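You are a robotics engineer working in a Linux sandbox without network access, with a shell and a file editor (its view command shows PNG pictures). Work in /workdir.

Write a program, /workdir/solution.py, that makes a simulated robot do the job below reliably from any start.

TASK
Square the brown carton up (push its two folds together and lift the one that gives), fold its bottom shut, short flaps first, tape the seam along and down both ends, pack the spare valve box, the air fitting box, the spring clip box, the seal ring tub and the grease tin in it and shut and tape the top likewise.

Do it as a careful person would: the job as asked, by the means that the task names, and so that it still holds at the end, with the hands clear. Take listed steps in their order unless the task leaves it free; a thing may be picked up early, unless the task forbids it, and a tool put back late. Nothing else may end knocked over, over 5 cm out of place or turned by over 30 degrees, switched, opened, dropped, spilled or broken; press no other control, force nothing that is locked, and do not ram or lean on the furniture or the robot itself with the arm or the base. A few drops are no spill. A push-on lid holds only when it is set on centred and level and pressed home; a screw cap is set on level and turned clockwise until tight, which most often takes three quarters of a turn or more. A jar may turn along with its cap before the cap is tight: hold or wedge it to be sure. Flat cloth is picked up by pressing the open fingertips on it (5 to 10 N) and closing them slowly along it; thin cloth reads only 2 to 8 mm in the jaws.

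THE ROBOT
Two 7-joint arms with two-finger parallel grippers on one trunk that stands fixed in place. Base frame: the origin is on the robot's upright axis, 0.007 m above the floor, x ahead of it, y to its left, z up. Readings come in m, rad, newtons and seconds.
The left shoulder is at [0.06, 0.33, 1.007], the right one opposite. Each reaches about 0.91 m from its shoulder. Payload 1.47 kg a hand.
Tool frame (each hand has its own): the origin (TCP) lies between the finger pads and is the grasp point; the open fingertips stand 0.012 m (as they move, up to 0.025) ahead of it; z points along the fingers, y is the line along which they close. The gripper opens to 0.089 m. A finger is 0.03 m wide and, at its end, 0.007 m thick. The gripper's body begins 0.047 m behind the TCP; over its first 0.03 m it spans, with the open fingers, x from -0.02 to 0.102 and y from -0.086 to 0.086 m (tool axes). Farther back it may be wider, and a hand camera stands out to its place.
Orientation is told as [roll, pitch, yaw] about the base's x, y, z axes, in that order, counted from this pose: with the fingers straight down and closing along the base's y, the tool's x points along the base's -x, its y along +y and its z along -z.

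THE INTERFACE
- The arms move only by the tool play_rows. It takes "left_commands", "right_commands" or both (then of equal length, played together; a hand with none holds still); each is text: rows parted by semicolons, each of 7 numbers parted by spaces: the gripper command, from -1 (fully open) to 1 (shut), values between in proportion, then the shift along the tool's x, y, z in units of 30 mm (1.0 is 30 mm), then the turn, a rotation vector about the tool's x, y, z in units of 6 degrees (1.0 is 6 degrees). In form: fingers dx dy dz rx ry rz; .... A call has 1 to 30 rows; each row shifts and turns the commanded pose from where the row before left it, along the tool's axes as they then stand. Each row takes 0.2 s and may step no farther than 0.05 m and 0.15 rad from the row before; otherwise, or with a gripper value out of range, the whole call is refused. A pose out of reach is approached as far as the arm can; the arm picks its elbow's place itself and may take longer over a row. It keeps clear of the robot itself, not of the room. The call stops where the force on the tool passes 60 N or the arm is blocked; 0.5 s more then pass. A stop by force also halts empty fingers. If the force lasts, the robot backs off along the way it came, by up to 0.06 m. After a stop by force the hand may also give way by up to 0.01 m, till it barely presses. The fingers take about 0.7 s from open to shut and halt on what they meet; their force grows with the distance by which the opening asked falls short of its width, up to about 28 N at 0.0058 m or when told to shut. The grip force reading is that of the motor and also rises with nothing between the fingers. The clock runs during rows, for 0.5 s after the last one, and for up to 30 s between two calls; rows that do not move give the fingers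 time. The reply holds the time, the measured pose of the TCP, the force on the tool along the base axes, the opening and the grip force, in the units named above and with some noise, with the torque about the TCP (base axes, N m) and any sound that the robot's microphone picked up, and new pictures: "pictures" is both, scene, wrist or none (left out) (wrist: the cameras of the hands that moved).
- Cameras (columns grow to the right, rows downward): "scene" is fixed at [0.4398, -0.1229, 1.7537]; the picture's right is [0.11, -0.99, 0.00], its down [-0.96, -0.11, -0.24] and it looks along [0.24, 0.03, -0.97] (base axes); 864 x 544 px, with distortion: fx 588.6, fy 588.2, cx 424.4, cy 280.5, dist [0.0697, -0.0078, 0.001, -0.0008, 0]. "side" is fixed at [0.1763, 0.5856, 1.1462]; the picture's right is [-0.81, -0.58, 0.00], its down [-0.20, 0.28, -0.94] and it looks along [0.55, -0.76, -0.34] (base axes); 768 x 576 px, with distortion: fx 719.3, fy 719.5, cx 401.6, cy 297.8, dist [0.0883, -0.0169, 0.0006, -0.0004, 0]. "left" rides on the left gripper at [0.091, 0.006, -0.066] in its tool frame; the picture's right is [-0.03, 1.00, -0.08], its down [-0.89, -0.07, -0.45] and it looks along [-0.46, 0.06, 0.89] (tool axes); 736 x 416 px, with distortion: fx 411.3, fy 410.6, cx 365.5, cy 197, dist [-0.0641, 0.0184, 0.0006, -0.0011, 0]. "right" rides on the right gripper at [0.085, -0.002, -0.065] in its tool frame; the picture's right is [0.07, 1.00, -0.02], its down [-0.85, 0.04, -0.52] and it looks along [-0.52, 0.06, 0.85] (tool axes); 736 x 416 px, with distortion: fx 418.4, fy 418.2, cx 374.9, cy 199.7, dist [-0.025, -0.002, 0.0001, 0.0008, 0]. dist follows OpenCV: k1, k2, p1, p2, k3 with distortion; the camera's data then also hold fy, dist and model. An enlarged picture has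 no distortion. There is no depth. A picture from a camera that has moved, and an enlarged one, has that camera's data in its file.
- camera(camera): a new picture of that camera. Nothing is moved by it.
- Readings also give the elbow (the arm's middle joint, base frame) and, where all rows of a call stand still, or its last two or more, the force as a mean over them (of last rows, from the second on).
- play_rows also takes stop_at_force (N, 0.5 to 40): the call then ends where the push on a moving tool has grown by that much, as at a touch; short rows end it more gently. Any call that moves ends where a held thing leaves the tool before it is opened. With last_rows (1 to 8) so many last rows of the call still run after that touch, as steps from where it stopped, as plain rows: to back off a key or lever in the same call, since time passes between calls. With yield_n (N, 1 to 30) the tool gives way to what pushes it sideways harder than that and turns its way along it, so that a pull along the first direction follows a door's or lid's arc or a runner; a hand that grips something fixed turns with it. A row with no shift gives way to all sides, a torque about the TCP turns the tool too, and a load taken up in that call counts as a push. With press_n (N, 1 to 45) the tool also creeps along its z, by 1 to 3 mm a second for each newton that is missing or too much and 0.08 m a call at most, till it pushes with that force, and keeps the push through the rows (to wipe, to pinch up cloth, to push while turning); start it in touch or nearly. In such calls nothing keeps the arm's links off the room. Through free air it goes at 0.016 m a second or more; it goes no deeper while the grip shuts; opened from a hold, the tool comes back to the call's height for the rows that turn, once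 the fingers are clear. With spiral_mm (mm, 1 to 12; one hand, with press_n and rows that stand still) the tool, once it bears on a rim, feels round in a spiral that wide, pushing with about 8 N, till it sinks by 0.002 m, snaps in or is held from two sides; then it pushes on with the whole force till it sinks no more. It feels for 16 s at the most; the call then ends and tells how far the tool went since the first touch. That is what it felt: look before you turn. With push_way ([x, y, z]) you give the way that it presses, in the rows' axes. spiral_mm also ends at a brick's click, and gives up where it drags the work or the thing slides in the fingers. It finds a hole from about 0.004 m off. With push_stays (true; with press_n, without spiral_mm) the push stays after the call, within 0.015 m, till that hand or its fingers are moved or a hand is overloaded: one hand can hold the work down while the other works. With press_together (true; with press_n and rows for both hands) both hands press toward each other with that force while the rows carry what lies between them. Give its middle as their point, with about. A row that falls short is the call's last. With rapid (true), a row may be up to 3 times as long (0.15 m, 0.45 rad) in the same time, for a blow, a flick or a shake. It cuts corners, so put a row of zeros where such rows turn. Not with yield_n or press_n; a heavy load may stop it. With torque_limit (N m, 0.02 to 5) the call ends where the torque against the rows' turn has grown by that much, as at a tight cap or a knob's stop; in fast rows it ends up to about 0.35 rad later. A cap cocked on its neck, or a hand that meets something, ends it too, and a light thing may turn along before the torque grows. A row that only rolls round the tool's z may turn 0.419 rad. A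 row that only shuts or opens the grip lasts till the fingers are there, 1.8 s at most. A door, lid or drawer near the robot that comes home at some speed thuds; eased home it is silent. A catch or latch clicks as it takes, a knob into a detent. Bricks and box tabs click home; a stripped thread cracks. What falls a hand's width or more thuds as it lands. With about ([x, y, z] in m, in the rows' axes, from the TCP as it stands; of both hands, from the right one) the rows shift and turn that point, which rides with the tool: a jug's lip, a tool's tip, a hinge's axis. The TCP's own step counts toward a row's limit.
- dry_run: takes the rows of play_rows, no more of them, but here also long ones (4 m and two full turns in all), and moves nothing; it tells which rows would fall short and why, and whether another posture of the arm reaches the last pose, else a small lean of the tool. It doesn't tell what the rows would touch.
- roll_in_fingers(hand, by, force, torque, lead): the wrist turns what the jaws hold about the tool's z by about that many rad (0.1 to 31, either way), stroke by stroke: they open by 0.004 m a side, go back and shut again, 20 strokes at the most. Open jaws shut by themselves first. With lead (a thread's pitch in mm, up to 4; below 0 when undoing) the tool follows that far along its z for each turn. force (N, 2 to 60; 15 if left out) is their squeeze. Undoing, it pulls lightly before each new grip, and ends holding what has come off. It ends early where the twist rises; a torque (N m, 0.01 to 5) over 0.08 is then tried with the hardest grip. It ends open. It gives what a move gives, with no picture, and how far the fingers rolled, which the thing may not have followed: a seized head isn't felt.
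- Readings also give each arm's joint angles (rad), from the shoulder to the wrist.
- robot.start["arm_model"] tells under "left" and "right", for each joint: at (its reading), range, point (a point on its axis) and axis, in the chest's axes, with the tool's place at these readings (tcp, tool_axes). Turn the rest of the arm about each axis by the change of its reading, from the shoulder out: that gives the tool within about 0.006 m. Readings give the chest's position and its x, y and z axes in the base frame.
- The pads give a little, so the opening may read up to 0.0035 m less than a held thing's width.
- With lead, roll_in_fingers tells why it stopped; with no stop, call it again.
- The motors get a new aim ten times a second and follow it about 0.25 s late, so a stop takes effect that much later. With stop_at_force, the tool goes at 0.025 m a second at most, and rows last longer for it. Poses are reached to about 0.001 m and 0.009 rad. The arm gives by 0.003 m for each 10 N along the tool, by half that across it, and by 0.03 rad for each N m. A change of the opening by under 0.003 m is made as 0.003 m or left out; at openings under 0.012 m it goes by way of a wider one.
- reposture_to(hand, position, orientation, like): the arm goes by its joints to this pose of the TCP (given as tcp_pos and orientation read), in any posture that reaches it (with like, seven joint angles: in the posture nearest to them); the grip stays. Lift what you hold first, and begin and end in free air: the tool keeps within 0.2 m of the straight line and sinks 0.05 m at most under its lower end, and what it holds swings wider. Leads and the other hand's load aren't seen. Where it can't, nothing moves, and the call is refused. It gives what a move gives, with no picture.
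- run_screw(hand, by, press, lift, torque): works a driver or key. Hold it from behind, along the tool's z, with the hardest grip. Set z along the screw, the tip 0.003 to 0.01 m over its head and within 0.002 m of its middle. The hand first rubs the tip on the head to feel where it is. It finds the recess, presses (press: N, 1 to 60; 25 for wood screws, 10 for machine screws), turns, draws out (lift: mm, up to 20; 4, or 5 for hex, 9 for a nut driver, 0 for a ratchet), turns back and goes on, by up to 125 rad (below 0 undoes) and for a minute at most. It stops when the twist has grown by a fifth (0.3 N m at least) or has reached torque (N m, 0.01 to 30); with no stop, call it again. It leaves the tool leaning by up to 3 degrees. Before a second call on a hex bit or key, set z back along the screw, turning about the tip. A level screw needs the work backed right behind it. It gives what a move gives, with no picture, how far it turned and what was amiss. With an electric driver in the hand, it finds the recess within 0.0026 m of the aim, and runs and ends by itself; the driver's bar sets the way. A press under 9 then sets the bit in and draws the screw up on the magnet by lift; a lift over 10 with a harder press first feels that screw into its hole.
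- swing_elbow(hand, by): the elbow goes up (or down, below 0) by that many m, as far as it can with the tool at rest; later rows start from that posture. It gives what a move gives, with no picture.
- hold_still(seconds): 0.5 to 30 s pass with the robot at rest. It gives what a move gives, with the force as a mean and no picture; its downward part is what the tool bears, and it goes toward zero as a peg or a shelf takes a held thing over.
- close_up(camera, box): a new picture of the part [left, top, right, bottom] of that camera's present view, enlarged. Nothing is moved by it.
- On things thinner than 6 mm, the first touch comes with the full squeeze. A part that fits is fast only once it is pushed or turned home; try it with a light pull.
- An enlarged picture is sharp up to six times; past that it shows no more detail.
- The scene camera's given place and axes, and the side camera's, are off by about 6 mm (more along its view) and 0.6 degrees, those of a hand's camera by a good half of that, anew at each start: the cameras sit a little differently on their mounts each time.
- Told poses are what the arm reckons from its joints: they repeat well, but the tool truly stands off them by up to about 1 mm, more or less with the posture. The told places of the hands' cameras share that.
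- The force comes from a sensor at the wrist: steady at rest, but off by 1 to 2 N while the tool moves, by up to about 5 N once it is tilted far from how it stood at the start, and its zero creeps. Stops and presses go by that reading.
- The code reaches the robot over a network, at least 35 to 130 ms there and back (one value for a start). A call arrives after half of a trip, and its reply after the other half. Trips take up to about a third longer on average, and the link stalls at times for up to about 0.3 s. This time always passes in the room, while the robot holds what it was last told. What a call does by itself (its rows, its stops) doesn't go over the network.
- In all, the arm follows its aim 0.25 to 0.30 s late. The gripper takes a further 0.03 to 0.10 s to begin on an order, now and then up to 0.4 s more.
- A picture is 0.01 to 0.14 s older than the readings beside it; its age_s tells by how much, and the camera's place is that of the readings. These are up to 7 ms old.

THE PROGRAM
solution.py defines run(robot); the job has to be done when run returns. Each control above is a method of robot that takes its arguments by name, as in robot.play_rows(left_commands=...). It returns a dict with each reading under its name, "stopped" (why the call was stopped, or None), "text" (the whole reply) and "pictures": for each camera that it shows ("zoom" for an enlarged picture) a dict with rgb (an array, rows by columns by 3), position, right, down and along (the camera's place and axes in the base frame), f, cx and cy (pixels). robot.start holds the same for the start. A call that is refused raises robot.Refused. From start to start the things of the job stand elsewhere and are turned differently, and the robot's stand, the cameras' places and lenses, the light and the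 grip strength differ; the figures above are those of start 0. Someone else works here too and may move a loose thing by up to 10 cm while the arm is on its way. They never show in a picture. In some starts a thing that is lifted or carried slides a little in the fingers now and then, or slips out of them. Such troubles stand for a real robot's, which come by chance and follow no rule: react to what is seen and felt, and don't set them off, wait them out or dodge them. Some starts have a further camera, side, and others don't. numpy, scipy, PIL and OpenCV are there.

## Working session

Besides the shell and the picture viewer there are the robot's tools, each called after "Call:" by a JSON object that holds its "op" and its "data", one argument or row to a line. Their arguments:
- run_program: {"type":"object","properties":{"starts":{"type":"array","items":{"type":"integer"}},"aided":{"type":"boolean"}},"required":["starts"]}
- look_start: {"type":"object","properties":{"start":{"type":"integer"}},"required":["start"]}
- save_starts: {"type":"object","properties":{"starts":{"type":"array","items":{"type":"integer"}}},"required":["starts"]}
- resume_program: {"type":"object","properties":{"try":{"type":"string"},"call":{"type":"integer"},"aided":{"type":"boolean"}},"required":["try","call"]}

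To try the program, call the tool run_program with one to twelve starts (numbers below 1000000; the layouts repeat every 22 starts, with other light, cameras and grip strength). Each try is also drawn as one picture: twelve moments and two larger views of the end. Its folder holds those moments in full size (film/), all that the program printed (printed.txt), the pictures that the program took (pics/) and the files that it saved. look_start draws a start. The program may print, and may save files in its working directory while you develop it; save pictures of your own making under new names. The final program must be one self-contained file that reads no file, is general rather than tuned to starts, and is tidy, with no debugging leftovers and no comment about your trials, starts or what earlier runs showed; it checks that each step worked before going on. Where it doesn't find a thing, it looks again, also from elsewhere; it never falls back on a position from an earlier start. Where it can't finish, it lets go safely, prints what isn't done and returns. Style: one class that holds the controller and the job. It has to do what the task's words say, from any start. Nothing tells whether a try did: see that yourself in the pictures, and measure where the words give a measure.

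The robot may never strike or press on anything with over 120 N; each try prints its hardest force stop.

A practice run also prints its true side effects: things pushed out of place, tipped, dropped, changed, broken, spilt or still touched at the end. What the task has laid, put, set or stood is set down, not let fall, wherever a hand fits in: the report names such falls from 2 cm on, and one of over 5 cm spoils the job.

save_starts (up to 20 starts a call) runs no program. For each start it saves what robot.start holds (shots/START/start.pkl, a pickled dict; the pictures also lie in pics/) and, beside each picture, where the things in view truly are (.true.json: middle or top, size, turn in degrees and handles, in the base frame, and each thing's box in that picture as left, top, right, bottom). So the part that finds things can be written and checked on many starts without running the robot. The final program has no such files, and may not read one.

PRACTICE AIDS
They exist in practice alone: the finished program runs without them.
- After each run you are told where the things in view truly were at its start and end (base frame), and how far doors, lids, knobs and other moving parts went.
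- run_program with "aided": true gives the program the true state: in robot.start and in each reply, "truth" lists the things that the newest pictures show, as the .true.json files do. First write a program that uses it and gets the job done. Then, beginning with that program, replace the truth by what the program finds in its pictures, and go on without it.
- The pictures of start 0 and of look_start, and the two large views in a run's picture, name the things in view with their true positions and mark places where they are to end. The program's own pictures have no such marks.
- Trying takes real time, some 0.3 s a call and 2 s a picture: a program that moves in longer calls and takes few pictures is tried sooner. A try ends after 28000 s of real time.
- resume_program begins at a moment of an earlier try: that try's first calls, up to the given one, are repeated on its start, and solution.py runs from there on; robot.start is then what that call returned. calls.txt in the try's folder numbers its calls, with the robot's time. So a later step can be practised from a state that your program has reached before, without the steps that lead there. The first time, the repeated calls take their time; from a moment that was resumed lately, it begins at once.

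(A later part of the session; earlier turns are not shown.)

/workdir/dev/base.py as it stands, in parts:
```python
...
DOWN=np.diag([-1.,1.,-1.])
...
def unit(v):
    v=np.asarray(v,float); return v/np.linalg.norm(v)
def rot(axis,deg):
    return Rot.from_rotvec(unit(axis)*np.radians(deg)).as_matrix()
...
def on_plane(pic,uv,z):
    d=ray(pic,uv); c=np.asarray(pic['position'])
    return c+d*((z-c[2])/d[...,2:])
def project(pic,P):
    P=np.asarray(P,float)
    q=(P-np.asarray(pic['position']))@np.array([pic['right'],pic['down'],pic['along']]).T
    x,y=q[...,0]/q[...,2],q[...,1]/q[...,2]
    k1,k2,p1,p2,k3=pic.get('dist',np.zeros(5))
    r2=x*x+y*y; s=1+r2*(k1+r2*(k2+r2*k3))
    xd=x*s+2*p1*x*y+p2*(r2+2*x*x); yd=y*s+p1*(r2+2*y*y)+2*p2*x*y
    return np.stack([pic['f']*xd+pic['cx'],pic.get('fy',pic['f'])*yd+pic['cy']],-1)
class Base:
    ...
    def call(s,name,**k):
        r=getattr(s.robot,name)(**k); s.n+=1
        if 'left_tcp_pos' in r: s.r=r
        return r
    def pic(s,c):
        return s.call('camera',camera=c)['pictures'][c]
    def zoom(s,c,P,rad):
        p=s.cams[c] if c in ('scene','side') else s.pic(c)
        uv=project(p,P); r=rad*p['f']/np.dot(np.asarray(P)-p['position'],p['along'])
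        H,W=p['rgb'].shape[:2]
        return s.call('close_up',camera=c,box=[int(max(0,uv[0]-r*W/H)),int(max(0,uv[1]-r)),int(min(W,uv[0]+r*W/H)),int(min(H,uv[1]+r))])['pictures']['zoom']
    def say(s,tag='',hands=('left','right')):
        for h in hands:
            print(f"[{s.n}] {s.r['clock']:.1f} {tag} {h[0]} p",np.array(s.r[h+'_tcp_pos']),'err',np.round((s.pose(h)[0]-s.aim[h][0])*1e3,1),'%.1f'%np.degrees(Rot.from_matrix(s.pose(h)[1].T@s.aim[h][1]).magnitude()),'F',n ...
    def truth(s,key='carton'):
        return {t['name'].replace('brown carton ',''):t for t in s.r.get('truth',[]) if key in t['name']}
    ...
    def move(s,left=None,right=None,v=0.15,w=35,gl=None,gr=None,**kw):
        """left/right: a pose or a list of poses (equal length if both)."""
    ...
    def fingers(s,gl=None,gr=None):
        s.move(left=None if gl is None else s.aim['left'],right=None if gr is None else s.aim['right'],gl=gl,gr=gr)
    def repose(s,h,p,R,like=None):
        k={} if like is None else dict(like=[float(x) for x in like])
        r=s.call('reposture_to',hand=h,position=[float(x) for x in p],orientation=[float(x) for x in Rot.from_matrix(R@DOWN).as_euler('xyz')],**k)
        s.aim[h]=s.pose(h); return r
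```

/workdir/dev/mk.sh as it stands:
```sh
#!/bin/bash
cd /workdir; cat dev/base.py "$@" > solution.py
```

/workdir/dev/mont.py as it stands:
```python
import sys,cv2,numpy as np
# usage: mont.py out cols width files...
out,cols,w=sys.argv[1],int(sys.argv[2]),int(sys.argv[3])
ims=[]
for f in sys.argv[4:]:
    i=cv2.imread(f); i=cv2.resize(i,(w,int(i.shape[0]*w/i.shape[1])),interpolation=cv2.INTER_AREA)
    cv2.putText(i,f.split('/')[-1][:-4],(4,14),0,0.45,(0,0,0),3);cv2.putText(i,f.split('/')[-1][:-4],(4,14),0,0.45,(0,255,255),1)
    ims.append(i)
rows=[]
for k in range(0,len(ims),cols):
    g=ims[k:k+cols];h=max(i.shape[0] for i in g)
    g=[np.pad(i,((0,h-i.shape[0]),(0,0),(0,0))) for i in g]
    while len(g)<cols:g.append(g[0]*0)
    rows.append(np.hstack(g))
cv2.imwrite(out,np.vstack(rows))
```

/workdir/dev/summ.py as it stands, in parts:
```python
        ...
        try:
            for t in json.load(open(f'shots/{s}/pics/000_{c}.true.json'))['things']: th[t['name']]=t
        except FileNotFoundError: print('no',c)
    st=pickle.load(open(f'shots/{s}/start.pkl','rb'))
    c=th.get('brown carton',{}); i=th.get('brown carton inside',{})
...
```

```bash
cd /workdir; d=$(ls -d runs/* | tail -1); cat $d/printed.txt; ls $d/pics/*.png
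```

```text
[ 0.7954 -0.5532  0.81  ] [ 0.8711 -0.6463  0.81  ]
[1] 3.5  r p [ 0.6308 -0.4209  1.0336] err [-173.   148.5    2.8] 13.4 F [-0.1  0.   0.7] M [-0.02 -0.06  0.02] o 0.0888 
clock: 3.5
left_tcp_pos: [0.4181, 0.198, 1.1021]
left_orientation: [0.0, 0.0, 0.0]
left_wrist_force: [-0.1, -0.2, 0.2]
left_moment: [0.01, -0.01, 0.01]
left_opening: 0.0888
left_finger_force: 0.0
left_joint angles: [1.44, -0.529, -0.805, 1.96, -0.372, 1.566, -2.429]
left_elbow: [0.082, 0.45, 1.2778]
right_tcp_pos: [0.6308, -0.4209, 1.0336]
right_orientation: [0.002, 0.307, 0.005]
right_wrist_force: [-0.1, 0.0, 0.7]
right_moment: [-0.02, -0.06, 0.02]
right_opening: 0.0888
right_finger_force: 0.1
right_joint angles: [2.733, -0.981, -2.08, 0.532, -0.829, 2.155, -3.067]
right_elbow: [0.3151, -0.3899, 1.149]
right hand out of reach, approached as far as the arm can: row 11 (row 11: joint 7 at its end (1 is at the shoulder); short by 0.023 m and 0.017 rad)
right joints allow a turn about the tool's z of: [6.283, 0.0]
chest position: [-0.0002, 0.0, 1.0069]
chest axes: [[1.0, 0.0, 0.0], [0.0, 1.0, 0.0], [0.0, 0.0, 1.0]]
[4] 4.9  r p [ 0.6351 -0.4249  1.0291] err [-274.9  231.   118.1] 13.6 F [-0.3  0.2  0.4] M [-0.04 -0.07  0.03] o 0.0888 
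[7] 7.2  r p [ 0.5183 -0.4284  1.0219] err [-276.4  230.8   90.1] 13.8 F [ 0.5 -0.1 -1.2] M [0.05 0.   0.  ] o 0.0888 
[1.363, -1.236, -1.066, 2.238, -1.225, 1.382, -2.545]
[10] 9.9  r p [ 0.5449 -0.3552  1.0282] err [-276.9  231.4   96.4] 13.5 F [ 0.2  0.3 -0.5] M [-0.02  0.01 -0.01] o 0.0888 
[1.564, -0.864, -1.141, 2.107, -1.089, 1.358, -1.367]
[13] 12.5  r p [ 0.6187 -0.3426  1.0462] err [-279.5  231.1  114.4] 13.7 F [-0.2  0.  -0.6] M [ 0.   -0.04  0.01] o 0.0888 
[2.053, -0.625, -1.616, 1.62, -0.831, 1.442, -0.532]
[16] 15.2  r p [ 0.5544 -0.379   1.0418] err [-280.7  230.7   99. ] 13.8 F [ 0.3 -0.3 -0.3] M [0.06 0.04 0.01] o 0.0888 
[1.599, -0.923, -1.194, 1.958, -0.967, 1.412, -1.527]
[19] 18.8  r p [ 0.5543 -0.4607  1.0329] err [-277.6  252.5  101.1] 25.6 F [ 0.1  0.1 -0.8] M [ 0.03 -0.03 -0.01] o 0.0888 
[1.74, -1.637, -0.902, 1.969, -1.48, 1.868, -3.061]
[22] 20.0  r p [ 0.5547 -0.4611  1.0321] err [-342.4  258.2  100.3] 73.7 F [ 0.5  0.3 -0.9] M [-0.01  0.03 -0.02] o 0.0888 
[1.855, -1.77, -0.785, 1.967, -1.599, 2.026, -3.061]
runs/004_start0/pics/000_left.png
runs/004_start0/pics/000_right.png
runs/004_start0/pics/000_scene.png
runs/004_start0/pics/000_side.png
runs/004_start0/pics/002_right.png
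runs/004_start0/pics/003_side.png
runs/004_start0/pics/005_right.png
runs/004_start0/pics/006_zoom.png
runs/004_start0/pics/009_right.png
runs/004_start0/pics/010_zoom.png
runs/004_start0/pics/012_right.png
runs/004_start0/pics/013_zoom.png
runs/004_start0/pics/016_right.png
runs/004_start0/pics/017_zoom.png
runs/004_start0/pics/020_right.png
runs/004_start0/pics/021_zoom.png
runs/004_start0/pics/023_right.png
runs/004_start0/pics/024_zoom.png
runs/004_start0/pics/026_right.png
runs/004_start0/pics/027_zoom.png
```

```bash
cd /workdir && cat > dev/top.py <<'E'
import sys; sys.path.insert(0,'dev')
from base import *
import pickle,json
def load(s):
    th={}
    for c in ['scene','side','left','right']:
        try:
            for t in json.load(open(f'shots/{s}/pics/000_{c}.true.json'))['things']: th[t['name']]=t
        except FileNotFoundError: pass
    return pickle.load(open(f'shots/{s}/start.pkl','rb')),th
def ortho(pic,z,x0=.35,x1=1.1,y0=-.85,y1=.6,res=.0034):
    xs=np.arange(x1,x0,-res);ys=np.arange(y1,y0,-res)
    P=np.stack(np.broadcast_arrays(xs[:,None],ys[None,:],z),-1)
    uv=project(pic,P).astype(np.float32)
    return cv2.remap(pic['rgb'],uv[...,0],uv[...,1],cv2.INTER_LINEAR)
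if __name__=='__main__':
    ims=[]
    for s in range(22):
        st,th=load(s); z=th['grease tin']['foot_top_z'][0]
        im=ortho(st['pictures']['scene'],z).copy()
        for x in (.5,.7,.9): cv2.line(im,(0,int((1.1-x)/.0034)),(999,int((1.1-x)/.0034)),(0,255,255),1)
        for y in (-.4,0,.4): cv2.line(im,(int((.6-y)/.0034),0),(int((.6-y)/.0034),999),(0,255,255),1)
        cv2.putText(im,str(s),(5,20),0,.7,(255,0,0),2); ims.append(im)
        g=th.get('red tape gun',{})
        print(s,z,g.get('centre'),g.get('size'),g.get('yaw'),st['left_tcp_pos'],st['right_tcp_pos'],st['left_orientation'],st['right_joint angles'])
    ims+=[ims[0]*0]*2
    cv2.imwrite('v/a.png',np.vstack([np.hstack(ims[j:j+4]) for j in range(0,24,4)])[:,:,::-1])
E
python3 dev/top.py
```

```text
0 0.753 None None None [0.418, 0.1982, 1.102] [0.4031, -0.2269, 1.0381] [0.0, 0.0, 0.0] [1.122, -0.545, -0.658, 2.222, -0.328, 1.377, -2.538]
1 0.768 None None None [0.4678, 0.6463, 1.0603] [0.4211, -0.1923, 1.0705] [0.0, 0.0, 0.0] [1.62, -0.639, -0.92, 2.033, -0.496, 1.536, -2.314]
2 0.763 None None None [0.395, 0.5493, 1.0667] [0.3778, -0.2683, 1.0717] [0.0, 0.0, 0.0] [1.087, -0.7, -0.621, 2.21, -0.384, 1.538, -2.539]
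3 0.765 None None None [0.4738, 0.6387, 1.015] [0.4269, -0.2961, 1.0477] [0.0, 0.0, 0.0] [1.41, -0.798, -0.923, 2.136, -0.609, 1.56, -2.47]
4 0.762 None None None [0.4176, 0.1998, 1.085] [0.35, -0.1758, 1.1073] [-0.002, 0.0, 0.0] [1.065, -0.555, -0.405, 2.098, -0.209, 1.562, -2.424]
5 0.754 None None None [0.4435, 0.1314, 1.0157] [0.4582, -0.1989, 1.0235] [-0.002, 0.004, 0.005] [1.669, -0.555, -1.1, 2.061, -0.497, 1.381, -2.402]
6 0.758 None None None [0.4667, 0.6481, 1.0362] [0.4134, -0.2082, 1.0885] [0.0, 0.0, 0.0] [1.585, -0.677, -0.871, 2.012, -0.501, 1.602, -2.321]
7 0.764 None None None [0.4449, 0.1283, 1.0297] [0.4451, -0.2957, 1.0059] [0.0, 0.0, 0.001] [1.325, -0.651, -0.99, 2.206, -0.545, 1.365, -2.573]
8 0.767 None None None [0.3638, 0.144, 1.0976] [0.356, -0.1633, 1.1137] [0.0, 0.0, 0.0] [1.066, -0.504, -0.398, 2.051, -0.188, 1.562, -2.428]
9 0.766 None None None [0.3865, 0.5622, 1.1085] [0.4121, -0.2109, 1.0747] [0.0, 0.0, 0.0] [1.567, -0.696, -0.874, 2.061, -0.515, 1.571, -2.316]
10 0.762 None None None [0.4373, 0.1522, 1.03] [0.3852, -0.2578, 1.0824] [0.0, 0.0, 0.0] [1.103, -0.649, -0.62, 2.154, -0.358, 1.545, -2.539]
11 0.763 None None None [0.4562, 0.0793, 1.0466] [0.4262, -0.3222, 1.0068] [0.0, 0.0, 0.0] [1.271, -0.773, -0.951, 2.255, -0.611, 1.431, -2.56]
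12 0.765 None None None [0.3756, 0.576, 1.0656] [0.394, -0.2432, 1.0898] [-0.002, -0.002, -0.001] [1.529, -0.82, -0.808, 2.077, -0.56, 1.681, -2.3]
13 0.76 None None None [0.4059, 0.5321, 1.0938] [0.4224, -0.3599, 1.0241] [0.001, 0.0, 0.002] [1.307, -0.918, -0.96, 2.201, -0.71, 1.58, -2.557]
14 0.758 None None None [0.3834, 0.079, 1.0799] [0.4672, -0.413, 1.0708] [0.0, 0.0, -0.002] [-1.094, -0.314, 0.761, 1.965, 0.216, 1.41, 2.749]
15 0.764 None None None [0.4435, 0.6757, 0.9876] [0.4385, -0.1488, 1.0228] [0.0, 0.0, 0.0] [1.155, -0.251, -0.639, 2.087, -0.155, 1.26, -2.56]
16 0.767 None None None [0.384, 0.0772, 1.0979] [0.4927, -0.2573, 1.0108] [0.0, 0.0, -0.002] [1.653, -0.56, -1.227, 2.025, -0.538, 1.36, -2.536]
17 0.752 None None None [0.4389, 0.1473, 1.046] [0.443, -0.2097, 0.9936] [-0.002, -0.002, 0.0] [1.635, -0.644, -1.086, 2.183, -0.578, 1.34, -2.344]
18 0.767 None None None [0.3771, 0.5743, 1.0953] [0.5074, -0.3203, 1.0419] [0.0, 0.002, 0.0] [1.585, -0.586, -1.239, 1.913, -0.555, 1.461, -2.665]
19 0.762 None None None [0.4614, 0.6546, 1.0638] [0.4229, -0.1878, 1.0854] [0.0, 0.0, 0.0] [1.637, -0.616, -0.918, 1.981, -0.478, 1.567, -2.321]
20 0.75 None None None [0.4351, 0.157, 1.0035] [0.4365, -0.153, 1.0306] [0.0, 0.0, 0.0] [1.154, -0.269, -0.637, 2.079, -0.164, 1.285, -2.56]
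21 0.766 None None None [0.4177, 0.1998, 1.0789] [0.4336, -0.1636, 1.0473] [0.0, -0.002, 0.002] [1.148, -0.305, -0.634, 2.056, -0.183, 1.337, -2.559]
```

View /workdir/v/a.png

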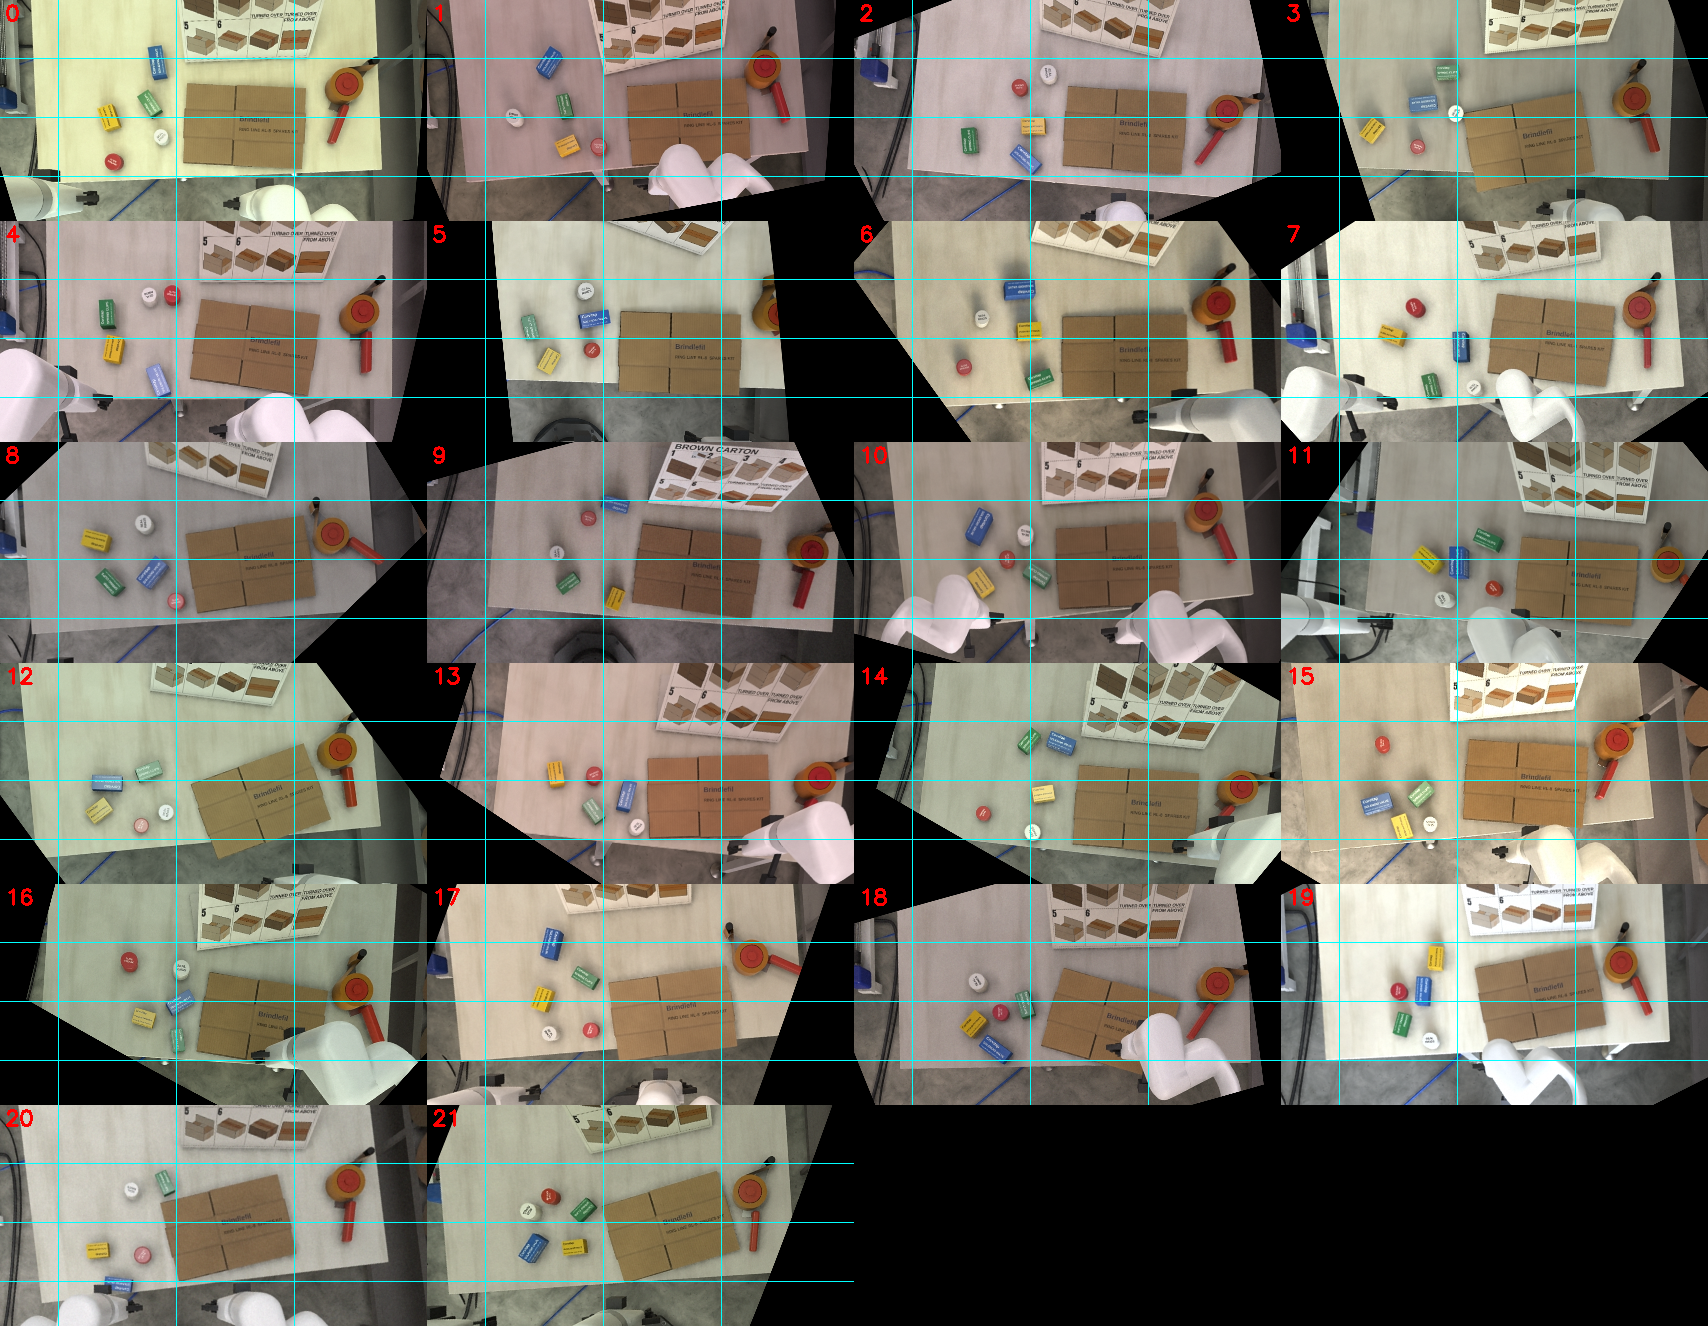

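```bash
cd /workdir && cat >> dev/base.py <<'E'
class Arm:
    def __init__(s,start,hand):
        m=start['arm_model'][hand]; C=np.array(start['chest axes']).T; c=np.array(start['chest position'])
        s.at=np.array(m['at']); s.lo,s.hi=np.array(m['range']).T
        s.pt=np.array(m['point'])@C.T+c; s.ax=np.array([unit(a) for a in np.array(m['axis'])@C.T])
        s.tcp=C@m['tcp']+c; s.R=Rot.from_matrix(C@np.array(m['tool_axes']).T).as_matrix()
        s.K=np.array([np.cross(np.eye(3),a) for a in s.ax]); s.KK=s.K@s.K
    def fk(s,q):
        d=np.asarray(q)-s.at
        Rs=np.eye(3)+np.sin(d)[:,None,None]*s.K+(1-np.cos(d))[:,None,None]*s.KK
        R=np.eye(3);t=np.zeros(3);pts=np.empty((7,3));axs=np.empty((7,3))
        for i in range(7):
            pts[i]=R@s.pt[i]+t; axs[i]=R@s.ax[i]
            R=R@Rs[i]; t=pts[i]-R@s.pt[i]
        return R@s.tcp+t,R@s.R,pts,axs
    def ik(s,p,R,q,it=60,pull=0.):
        q=np.array(q,float)
        for k in range(it):
            P,Q,pts,axs=s.fk(q)
            e=np.r_[p-P,.3*cv2.Rodrigues(R@Q.T)[0].ravel()]
            err=np.linalg.norm(e)
            if err<2e-4 and (k>it//2 or not pull): break
            J=np.vstack([np.cross(axs,P-pts).T,.3*axs.T])
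            Ji=J.T@np.linalg.inv(J@J.T+(1e-5+.02*err)*np.eye(6))
            dq=Ji@e
            if pull and k<it//2:
                u=(q-(s.lo+s.hi)/2)/((s.hi-s.lo)/2)
                dq-=pull*(np.eye(7)-Ji@J)@(u**7)
            q=np.clip(q+dq*min(1,.4/max(np.abs(dq).max(),1e-9)),s.lo+.02,s.hi-.02)
        return q,err
    def sols(s,p,R,n=30):
        rng=np.random.default_rng(0); out=[]
        for _ in range(n):
            q,e=s.ik(p,R,rng.uniform(s.lo,s.hi)*.8)
            if e<1e-3: out.append(q)
        return out
    def margin(s,q): return np.minimum(q-s.lo,s.hi-q).min()
E
cat > dev/k1.py <<'E'
import sys,time; sys.path.insert(0,'dev')
from top import *
st,_=load(0)
A={h:Arm(st,h) for h in ('left','right')}
print(A['right'].fk([2.733, -0.981, -2.08, 0.532, -0.829, 2.155, -3.067])[0])
for h in A:
    P,R,pts,axs=A[h].fk(np.zeros(7)); print(h,P,R.round(2).tolist(),pts.round(3).tolist(),axs.round(2).tolist())
t=time.time()
for q in A['right'].sols(np.array([.68,-.52,.782]),rot(Z,-21)@rot(Y,-30)@rot(Z,180)@DOWN,12): print(q.round(2),A['right'].fk(q)[2][3])
print(time.time()-t)
for s in range(22): print(load(s)[0]['left_joint angles'],end=' ')
E
python3 dev/k1.py
```

```text
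[ 0.6309 -0.4202  1.0331]
left [-0.0413  0.33    1.8891] [[-1.0, 0.0, -0.0], [-0.0, -1.0, -0.0], [-0.0, -0.0, 1.0]] [[0.06, 0.33, 1.007], [0.06, 0.33, 1.007], [0.06, 0.33, 1.3], [0.112, 0.33, 1.3], [0.035, 0.33, 1.642], [0.035, 0.33, 1.642], [-0.041, 0.33, 1.739]] [[0.0, 0.0, -1.0], [-0.0, 1.0, 0.0], [-0.0, -0.0, -1.0], [-0.0, 1.0, 0.0], [-0.0, -0.0, -1.0], [-0.0, 1.0, -0.0], [0.0, 0.0, -1.0]]
right [-0.0412 -0.3301  1.8891] [[-1.0, 0.0, -0.0], [-0.0, -1.0, 0.0], [-0.0, 0.0, 1.0]] [[0.06, -0.33, 1.007], [0.06, -0.33, 1.007], [0.06, -0.33, 1.3], [0.112, -0.33, 1.3], [0.035, -0.33, 1.642], [0.035, -0.33, 1.642], [-0.041, -0.33, 1.739]] [[0.0, 0.0, 1.0], [-0.0, 1.0, 0.0], [-0.0, 0.0, 1.0], [-0.0, 1.0, -0.0], [-0.0, 0.0, 1.0], [-0.0, 1.0, -0.0], [-0.0, 0.0, 1.0]]
[-0.76  0.72  0.44  1.85 -1.17  0.23  0.97] [ 0.2405 -0.4713  1.1967]
[-0.65  0.68  0.31  1.86 -1.03  0.17  0.89] [ 0.2477 -0.4532  1.2023]
[-0.06  0.66 -0.19  1.94  0.49  0.05 -0.3 ] [ 0.2787 -0.3528  1.2075]
[ 2.27 -1.33 -1.83  1.4   1.42 -1.04 -2.14] [ 0.2845 -0.5167  1.0646]
[-0.2   0.64 -0.09  1.96  0.04  0.02  0.07] [ 0.2714 -0.3779  1.2108]
[ 0.15  1.03 -0.88  1.38 -1.93 -0.68  2.41] [ 0.3317 -0.3296  1.1282]
0.05855703353881836
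[1.442, -0.529, -0.805, 1.96, -0.372, 1.566, -2.429] [-0.204, 0.143, -0.497, 1.618, 0.07, 1.398, 2.433] [-0.908, -0.279, 0.283, 2.03, 0.079, 1.381, 2.492] [-0.372, 0.136, -0.29, 1.745, 0.042, 1.265, 2.47] [1.257, -0.468, -0.705, 2.026, -0.297, 1.485, -2.508] [0.813, -0.159, -0.314, 2.065, -0.049, 1.23, -2.618] [-0.206, 0.143, -0.496, 1.689, 0.07, 1.326, 2.426] [0.942, -0.164, -0.428, 2.021, -0.072, 1.271, -2.599] [0.778, -0.415, -0.178, 2.065, -0.072, 1.487, -2.52] [-0.941, -0.265, 0.272, 1.899, 0.07, 1.499, 2.457] [0.859, -0.225, -0.377, 2.08, -0.087, 1.272, -2.627] [0.428, -0.038, 0.133, 1.854, 0.005, 1.325, -2.581] [-0.754, -0.269, 0.079, 2.035, 0.023, 1.374, 2.457] [-0.916, -0.278, 0.328, 1.946, 0.089, 1.459, 2.532] [0.764, -0.236, -0.091, 1.963, -0.023, 1.414, -2.463] [-0.689, 0.141, -0.047, 1.81, 0.007, 1.19, 2.402] [0.763, -0.225, -0.087, 1.904, -0.019, 1.463, -2.461] [0.85, -0.216, -0.361, 2.026, -0.079, 1.316, -2.625] [-0.744, -0.26, 0.075, 1.943, 0.019, 1.459, 2.468] [-0.227, 0.145, -0.496, 1.609, 0.07, 1.407, 2.412] [0.862, -0.229, -0.394, 2.157, -0.094, 1.197, -2.63] [0.986, -0.393, -0.513, 2.051, -0.192, 1.438, -2.609] 
```

```bash
cd /workdir && cat >> dev/base.py <<'E'
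import sys
def logto():
    sys.stdout=open('log.txt','w',buffering=1)
E
python3 -c "
import sys,json; sys.path.insert(0,'dev')
from base import *
z=json.load(open('runs/003_start0/pics/002_zoom.json'))
a,b=on_plane(z,[(391,289),(313,500)],0.80); print(a,b,np.degrees(np.arctan2(*(a-b)[1::-1])))"
cat > dev/e1.py <<'E'
def run(robot):
    logto()
    s=Base(robot); s.cams=robot.start['pictures']
    A=Arm(robot.start,'right')
    G=rot(Z,-21); g0=np.array([.744,-.55,.782])
    hp=np.array([.672,-.5224,.782])
    R=G@rot(Y,-30)@rot(Z,180)@DOWN
    s.repose('right',hp+[0,0,.2],R,like=[-.3,.3,0,1.9,0,.4,0]); s.say('',['right']); print(s.r['right_joint angles'])
    s.pic('right'); print(s.truth('gun'))
    s.move(right=(hp+G@[.12,-.02,.14],R)); s.say('',['right']); s.pic('right'); print(s.truth('gun'))
    s.move(right=(hp+[0,0,.1],R),gr=.06)
    s.move(right=(hp,R)); s.say('',['right']); s.pic('right')
    s.fingers(gr=0); s.say('',['right']); print(s.r['text'])
    s.move(right=(hp+[0,0,.25],R)); s.say('',['right'])
    s.call('hold_still',seconds=1); s.say('',['right'])
    Rg=G.T@R
    def gun(c,Gn): return (np.array(c)-Gn@[.17,-.02,0],Gn@Rg)
    c=np.array([.62,-.05,1.15])
    s.move(right=gun(c,rot(Z,45))); s.say('',['right']); print(s.r['right_joint angles']); s.zoom('scene',c,.11); s.pic('side'); print(s.truth('gun'))
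    for a in (60,90,180):
        Gn=rot(Z,45)@rot(X,-a)
        if a==180: Gn=rot(Z,45)@rot(X,70)
        s.move(right=gun(c,Gn)); s.say('',['right']); print(s.r['right_joint angles']); s.zoom('scene',c+Gn@[.04,-.02,0],.06); s.zoom('side',c+Gn@[.04,-.02,0],.06); print(s.truth('gun'))
E
dev/mk.sh dev/e1.py
```

```text
[ 0.7296 -0.5532  0.8   ] [ 0.6081 -0.5121  0.8   ] -18.68521232906433
```

Call:
{"op": "run_program", "data": {
  "starts": [0],
  "aided": true
}}

```text
start 0: the program ran to its end; ended at 30 s after 22 calls; force stops 0; side effects: sp gun is still touched; picture: runs/005_start0/film.png
truly, at the start (base frame, m): brown carton middle [0.663, -0.14, 0.755], turned -93.0 degrees; spare valve box middle [0.867, 0.066, 0.772], turned 9.0 degrees; brown carton inside top [0.618, -0.138, 0.841], turned -93.0 degrees; air fitting box middle [0.684, 0.23, 0.77], turned -161.0 degrees; spring clip box middle [0.73, 0.094, 0.768], turned 33.0 degrees; seal ring tub middle [0.617, 0.053, 0.773], turned -44.0 degrees; grease tin middle [0.535, 0.214, 0.769], turned -116.0 degrees; brown carton back bottom flap middle [0.56, -0.305, 0.764], turned to 0.0 degrees (shut 90.0, open 0.0); brown carton front bottom flap middle [0.569, -0.135, 0.755], turned to 0.0 degrees (shut 90.0, open 0.0); brown carton right bottom flap middle [0.562, -0.34, 0.758], turned to -0.0 degrees (shut 90.0, open 0.0); brown carton left bottom flap middle [0.575, -0.1, 0.761], turned to 0.0 degrees (shut 90.0, open 0.0); brown carton back wall middle [0.654, -0.31, 0.764], turned to 178.0 degrees (shut 90.0, open 0.0); brown carton left wall middle [0.664, -0.105, 0.761], turned to 2.0 degrees (shut 90.0, open 0.0); brown carton back top flap middle [0.747, -0.315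, 0.764], turned to 0.0 degrees (shut 90.0, open 0.0)
truly, at the end (base frame, m): brown carton middle [0.663, -0.14, 0.755], turned -93.0 degrees; spare valve box middle [0.867, 0.066, 0.772], turned 9.0 degrees; brown carton inside top [0.618, -0.138, 0.841], turned -93.0 degrees; air fitting box middle [0.684, 0.23, 0.77], turned -161.0 degrees; spring clip box middle [0.73, 0.094, 0.768], turned 33.0 degrees; seal ring tub middle [0.617, 0.053, 0.773], turned -44.0 degrees; grease tin middle [0.535, 0.214, 0.769], turned -116.0 degrees; red tape gun middle [0.531, -0.09, 1.176], turned 60.0 degrees; brown carton left bottom flap middle [0.575, -0.1, 0.761], turned to 0.0 degrees (shut 90.0, open 0.0); brown carton front bottom flap middle [0.569, -0.135, 0.755], turned to 0.0 degrees (shut 90.0, open 0.0); brown carton back bottom flap middle [0.56, -0.305, 0.764], turned to 0.0 degrees (shut 90.0, open 0.0); brown carton left wall middle [0.664, -0.105, 0.761], turned to 2.0 degrees (shut 90.0, open 0.0)
truly, parts that move: brown carton back bottom flap turns from 90 (shut) to 0 (open) degrees: 0 at the start, 0 to 0 on the way, 0 at the end; brown carton front bottom flap turns from 90 (shut) to 0 (open) degrees: 0 at the start, 0 to 0 on the way, 0 at the end; brown carton right bottom flap turns from 90 (shut) to 0 (open) degrees: -0 at the start, -0 to -0 on the way, -0 at the end; brown carton left bottom flap turns from 90 (shut) to 0 (open) degrees: 0 at the start, 0 to 0 on the way, 0 at the end; brown carton back wall turns from 90 (shut) to 0 (open) degrees: 178 at the start, 178 to 178 on the way, 178 at the end; brown carton left wall turns from 90 (shut) to 0 (open) degrees: 2 at the start, 2 to 2 on the way, 2 at the end; brown carton back top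 flap turns from 90 (shut) to 0 (open) degrees: 0 at the start, 0 to 0 on the way, 0 at the end; brown carton front top flap turns from 90 (shut) to 0 (open) degrees: 0 at the start, 0 to 0 on the way, 0 at the end
```

```bash
cd /workdir; d=$(ls -d runs/* | tail -1); cat $d/log.txt; ls $d/pics/ | grep png | xargs; python3 dev/mont.py v/a.png 3 600 $(ls $d/pics/*.png | grep -v 000_)
```

```text
[1] 3.8  r p [ 0.6721 -0.5227  0.9817] err [0. 0. 0.] 0.0 F [ 0.3 -0.2 -0.6] M [0.04 0.02 0.01] o 0.0888 
[-0.208, 0.25, -0.099, 1.895, -0.017, 0.476, 0.087]
{'red tape gun': {'name': 'red tape gun', 'centre': [0.744, -0.55, 0.782], 'size': [0.307, 0.125, 0.058], 'yaw': -21.0, 'tilt': 0, 'foot_top_z': [0.753, 0.811], 'handles': [[0.651, -0.533, 0.782]]}}
[3] 5.5  r p [ 0.7773 -0.583   0.9241] err [0.4 1.1 2.1] 0.2 F [0.2 0.1 0. ] M [-0.01  0.03 -0.01] o 0.0888 
{'red tape gun': {'name': 'red tape gun', 'centre': [0.744, -0.55, 0.782], 'size': [0.307, 0.125, 0.058], 'yaw': -21.0, 'tilt': 0, 'foot_top_z': [0.753, 0.811], 'handles': [[0.651, -0.533, 0.782]]}}
[6] 8.6  r p [ 0.6724 -0.5229  0.7824] err [ 0.4 -0.5  0.4] 0.3 F [ 0.3  0.2 -0.1] M [-0.01  0.04 -0.02] o 0.0601 
[8] 9.9  r p [ 0.6716 -0.5227  0.7824] err [-0.4 -0.3  0.4] 0.5 F [ 0.4  0.1 -0.8] M [-0.07  0.02  0.07] o 0.022 
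clock: 9.9
left_tcp_pos: [0.418, 0.1982, 1.102]
left_orientation: [0.0, 0.0, 0.0]
left_wrist_force: [-0.1, -0.1, 0.1]
left_mean force: [-0.12, -0.11, 0.12]
left_moment: [0.01, -0.01, 0.0]
left_opening: 0.0888
left_finger_force: 0.0
left_joint angles: [1.44, -0.529, -0.805, 1.962, -0.372, 1.566, -2.429]
left_elbow: [0.0821, 0.4499, 1.2779]
right_tcp_pos: [0.6716, -0.5227, 0.7824]
right_orientation: [0.005, 0.523, 2.785]
right_wrist_force: [0.4, 0.1, -0.8]
right_mean force: [0.21, -0.08, -0.43]
right_moment: [-0.07, 0.02, 0.07]
right_opening: 0.022
right_finger_force: 27.6
right_joint angles: [-0.222, 0.621, -0.08, 1.995, 0.017, 0.005, 0.066]
right_elbow: [0.2668, -0.3811, 1.215]
right joints allow a turn about the tool's z of: [3.84, -4.014]
chest position: [-0.0002, 0.0, 1.0069]
chest axes: [[1.0, 0.0, 0.0], [0.0, 1.0, 0.0], [0.0, 0.0, 1.0]]
[9] 12.5  r p [ 0.6713 -0.5215  1.0325] err [-0.7  0.9  0.5] 1.0 F [ 0.4  0.  -4.9] M [ 0.09  0.43 -0.01] o 0.022 
[10] 14.1  r p [ 0.6718 -0.5217  1.0321] err [-0.2  0.7  0.1] 0.5 F [ 0.3  0.1 -4.9] M [ 0.07  0.44 -0.02] o 0.022 
[11] 18.0  r p [ 0.4845 -0.1555  1.1484] err [-1.1  0.6 -1.6] 0.7 F [ 0.6  0.2 -5.3] M [-0.26  0.24  0.02] o 0.022 
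[0.206, -0.414, 0.068, 2.103, 0.314, 1.007, -0.623]
{'red tape gun': {'name': 'red tape gun', 'centre': [0.529, -0.087, 1.133], 'size': [0.307, 0.125, 0.058], 'yaw': 44.0, 'tilt': 14, 'foot_top_z': [1.067, 1.199], 'handles': [[0.476, -0.163, 1.156]]}}
[14] 20.6  r p [ 0.4917 -0.163   1.1318] err [-1.   0.1 -0.9] 0.4 F [ 0.7 -0.8 -5.4] M [-0.2   0.24  0.05] o 0.022 
[-0.311, -0.78, 0.7, 2.559, -0.485, 0.284, -0.218]
{'red tape gun': {'name': 'red tape gun', 'centre': [0.551, -0.109, 1.109], 'size': [0.307, 0.125, 0.058], 'yaw': 33.0, 'tilt': 61, 'foot_top_z': [1.023, 1.195], 'handles': [[0.48, -0.166, 1.135]]}}
[17] 23.2  r p [ 0.4989 -0.1696  1.1288] err [-0.9  0.6 -1.2] 0.5 F [ 0.9  0.  -5.6] M [-0.21  0.2  -0.04] o 0.022 
[-0.834, -1.372, 1.075, 2.709, -0.604, -0.199, 0.07]
{'red tape gun': {'name': 'red tape gun', 'centre': [0.566, -0.123, 1.111], 'size': [0.307, 0.125, 0.058], 'yaw': 32.0, 'tilt': 91, 'foot_top_z': [1.048, 1.175], 'handles': [[0.486, -0.172, 1.129]]}}
[20] 29.4  r p [ 0.4929 -0.164   1.1676] err [-2.1  1.4 -1.2] 0.4 F [ 0.6  0.1 -6. ] M [-0.11  0.23  0.07] o 0.022 
[0.154, 0.075, -0.335, 1.789, 1.164, 1.864, -0.599]
{'red tape gun': {'name': 'red tape gun', 'centre': [0.531, -0.09, 1.176], 'size': [0.307, 0.125, 0.058], 'yaw': 60.0, 'tilt': 70, 'foot_top_z': [1.091, 1.261], 'handles': [[0.489, -0.175, 1.17]]}}
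000_left.png 000_right.png 000_scene.png 000_side.png 002_right.png 005_right.png 008_right.png 015_zoom.png 016_side.png 018_zoom.png 019_zoom.png 022_zoom.png 023_zoom.png 026_zoom.png 027_zoom.png
```

View /workdir/v/a.png

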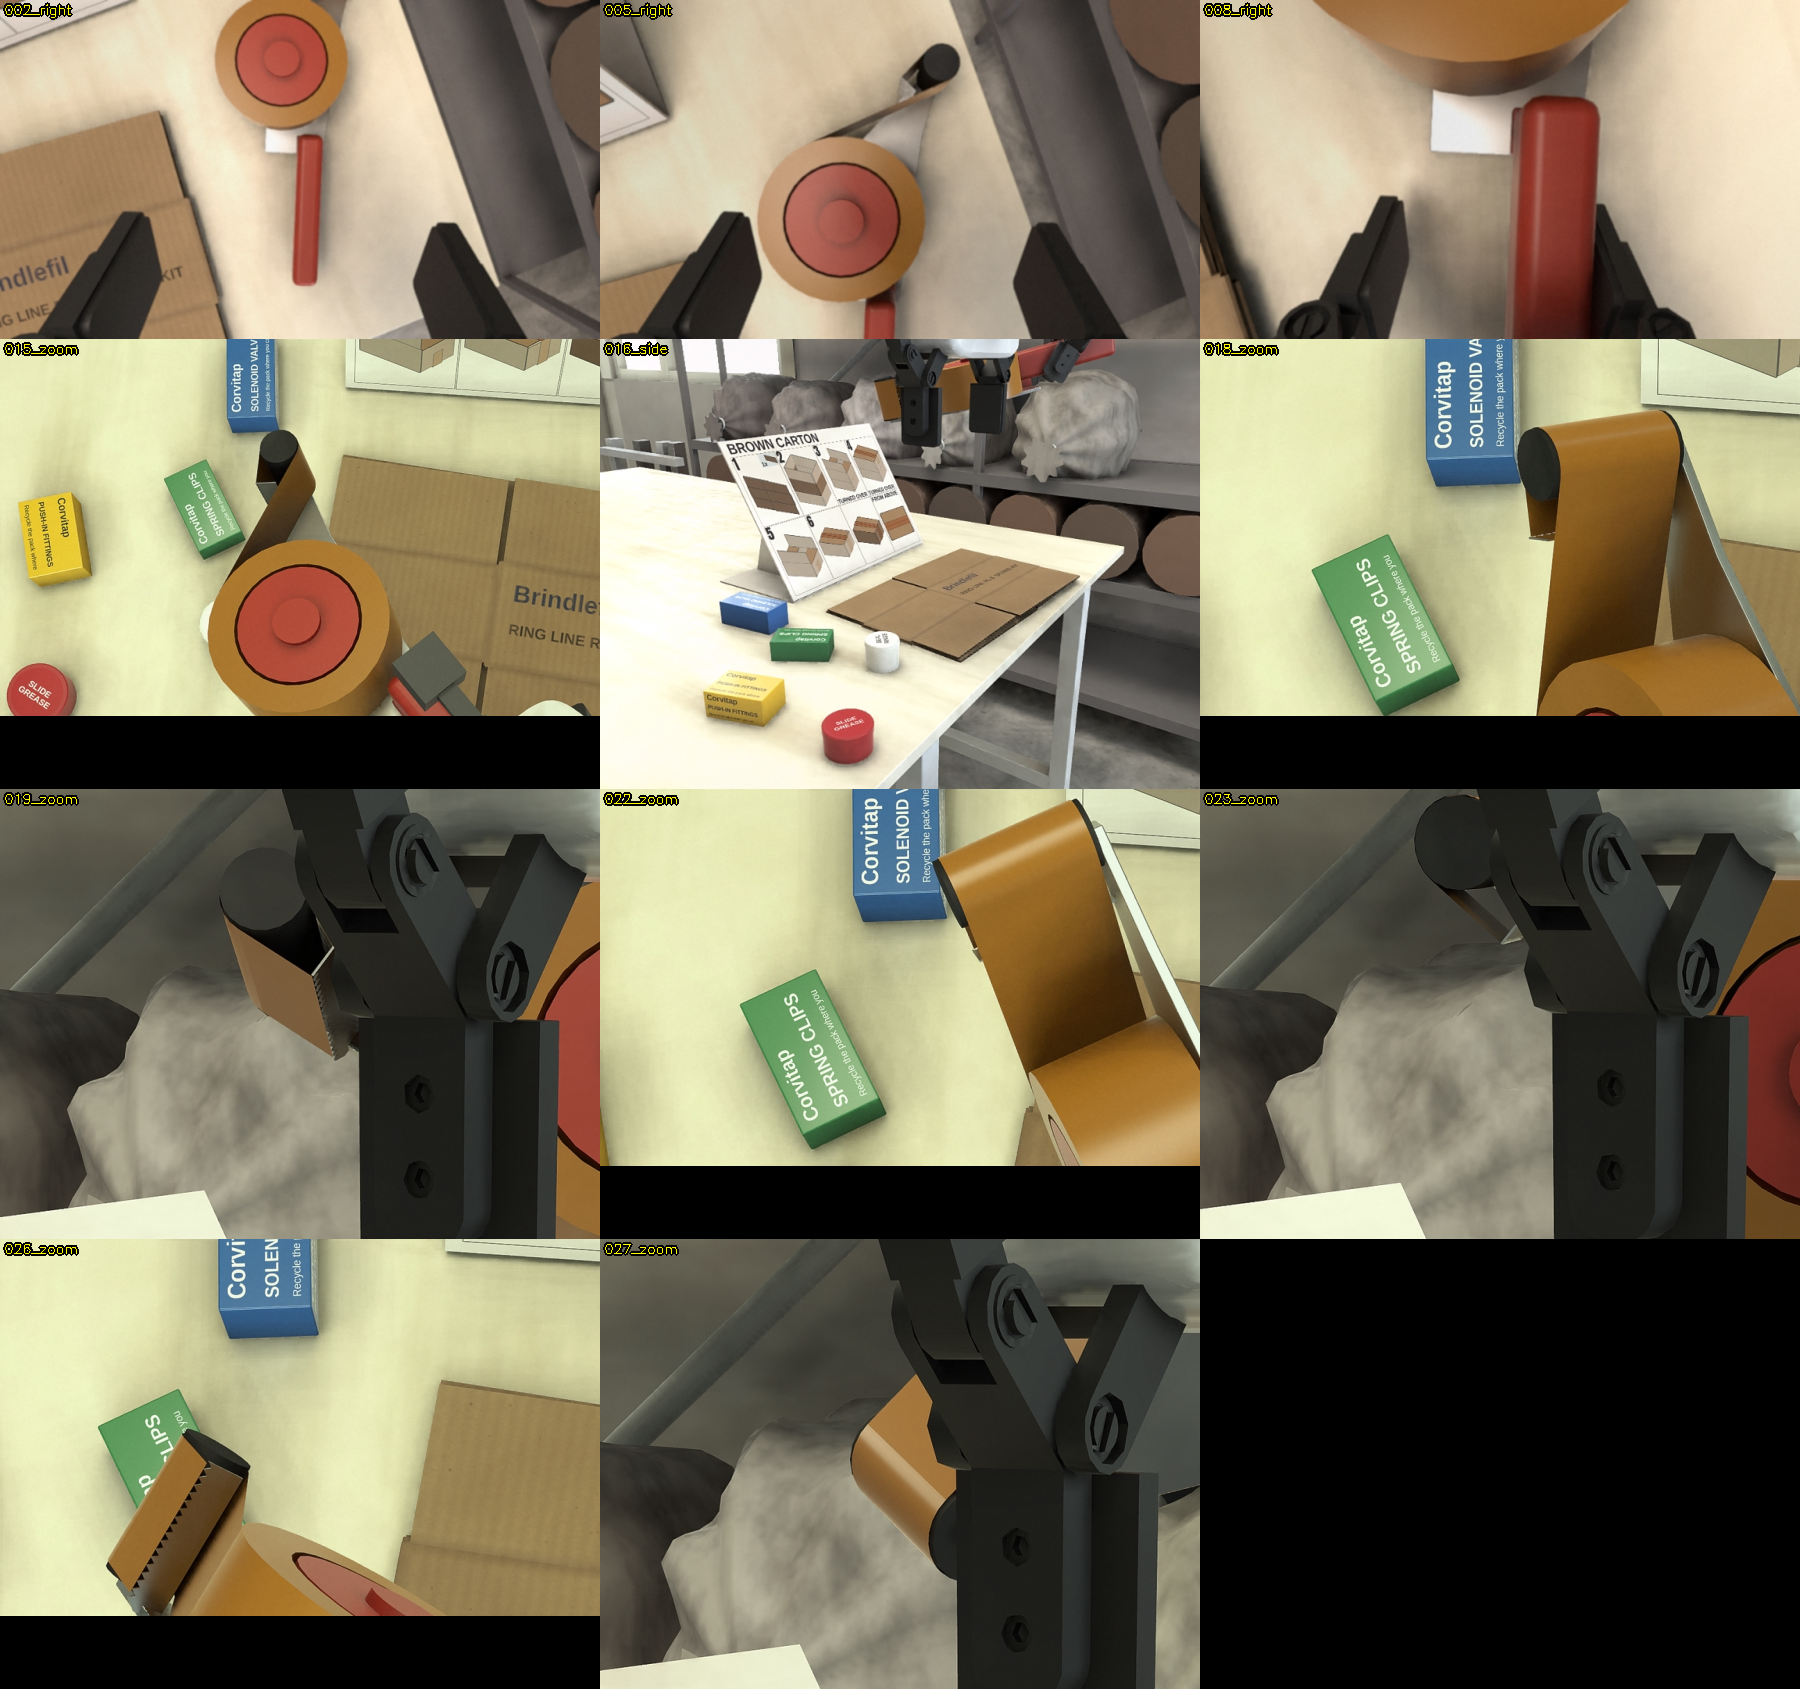

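```bash
cd /workdir && cat > dev/util.py <<'E'
import sys,json,glob,pickle; sys.path.insert(0,'/workdir/dev')
from base import *
from top import load
def lp(f):
    f=f.replace('.png','').replace('.json','')
    p={k:(np.array(v) if isinstance(v,list) else v) for k,v in json.load(open(f+'.json')).items()}
    p['rgb']=cv2.imread(f+'.png')[:,:,::-1].copy(); return p
def sample(pic,P):
    uv=project(pic,P).astype(np.float32); return cv2.remap(pic['rgb'],uv[...,0],uv[...,1],cv2.INTER_CUBIC)
def plane(pic,o,ex,ey,xr,yr,res,grid=.01):
    xs=np.arange(xr[0],xr[1],res); ys=np.arange(yr[1],yr[0],-res)
    im=sample(pic,np.asarray(o)+xs[None,:,None]*ex+ys[:,None,None]*ey)
    if grid:
        for x in np.arange(np.ceil(xr[0]/grid),xr[1]/grid)*grid:
            for y in np.arange(np.ceil(yr[0]/grid),yr[1]/grid)*grid:
                big=abs(round(x/grid))%5==0 and abs(round(y/grid))%5==0
                c=(int(round((x-xr[0])/res)),int(round((yr[1]-y)/res)))
                cv2.circle(im,c,2 if big else 1,(0,0,255) if big else (0,255,255),-1)
                if big: cv2.putText(im,'%d,%d'%(round(x*1e3),round(y*1e3)),c,0,.4,(0,0,255),1)
    return im
def save(f,im): cv2.imwrite(f,im[:,:,::-1] if im.ndim==3 else im)
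E
python3 -c "
import sys; sys.path.insert(0,'dev')
from util import *
G=rot(Z,-21);d='runs/005_start0/pics/'
o=np.array([.744,-.55,.806])
a=plane(lp(d+'002_right'),o-[0,0,.004],G[:,0],G[:,1],(-.17,.0),(-.07,.07),.00025)
b=plane(lp(d+'005_right'),o+[0,0,.001],G[:,0],G[:,1],(-.02,.17),(-.07,.07),.00025)
save('v/a.png',np.hstack([a,b]))"
```

```text
(no output)
```

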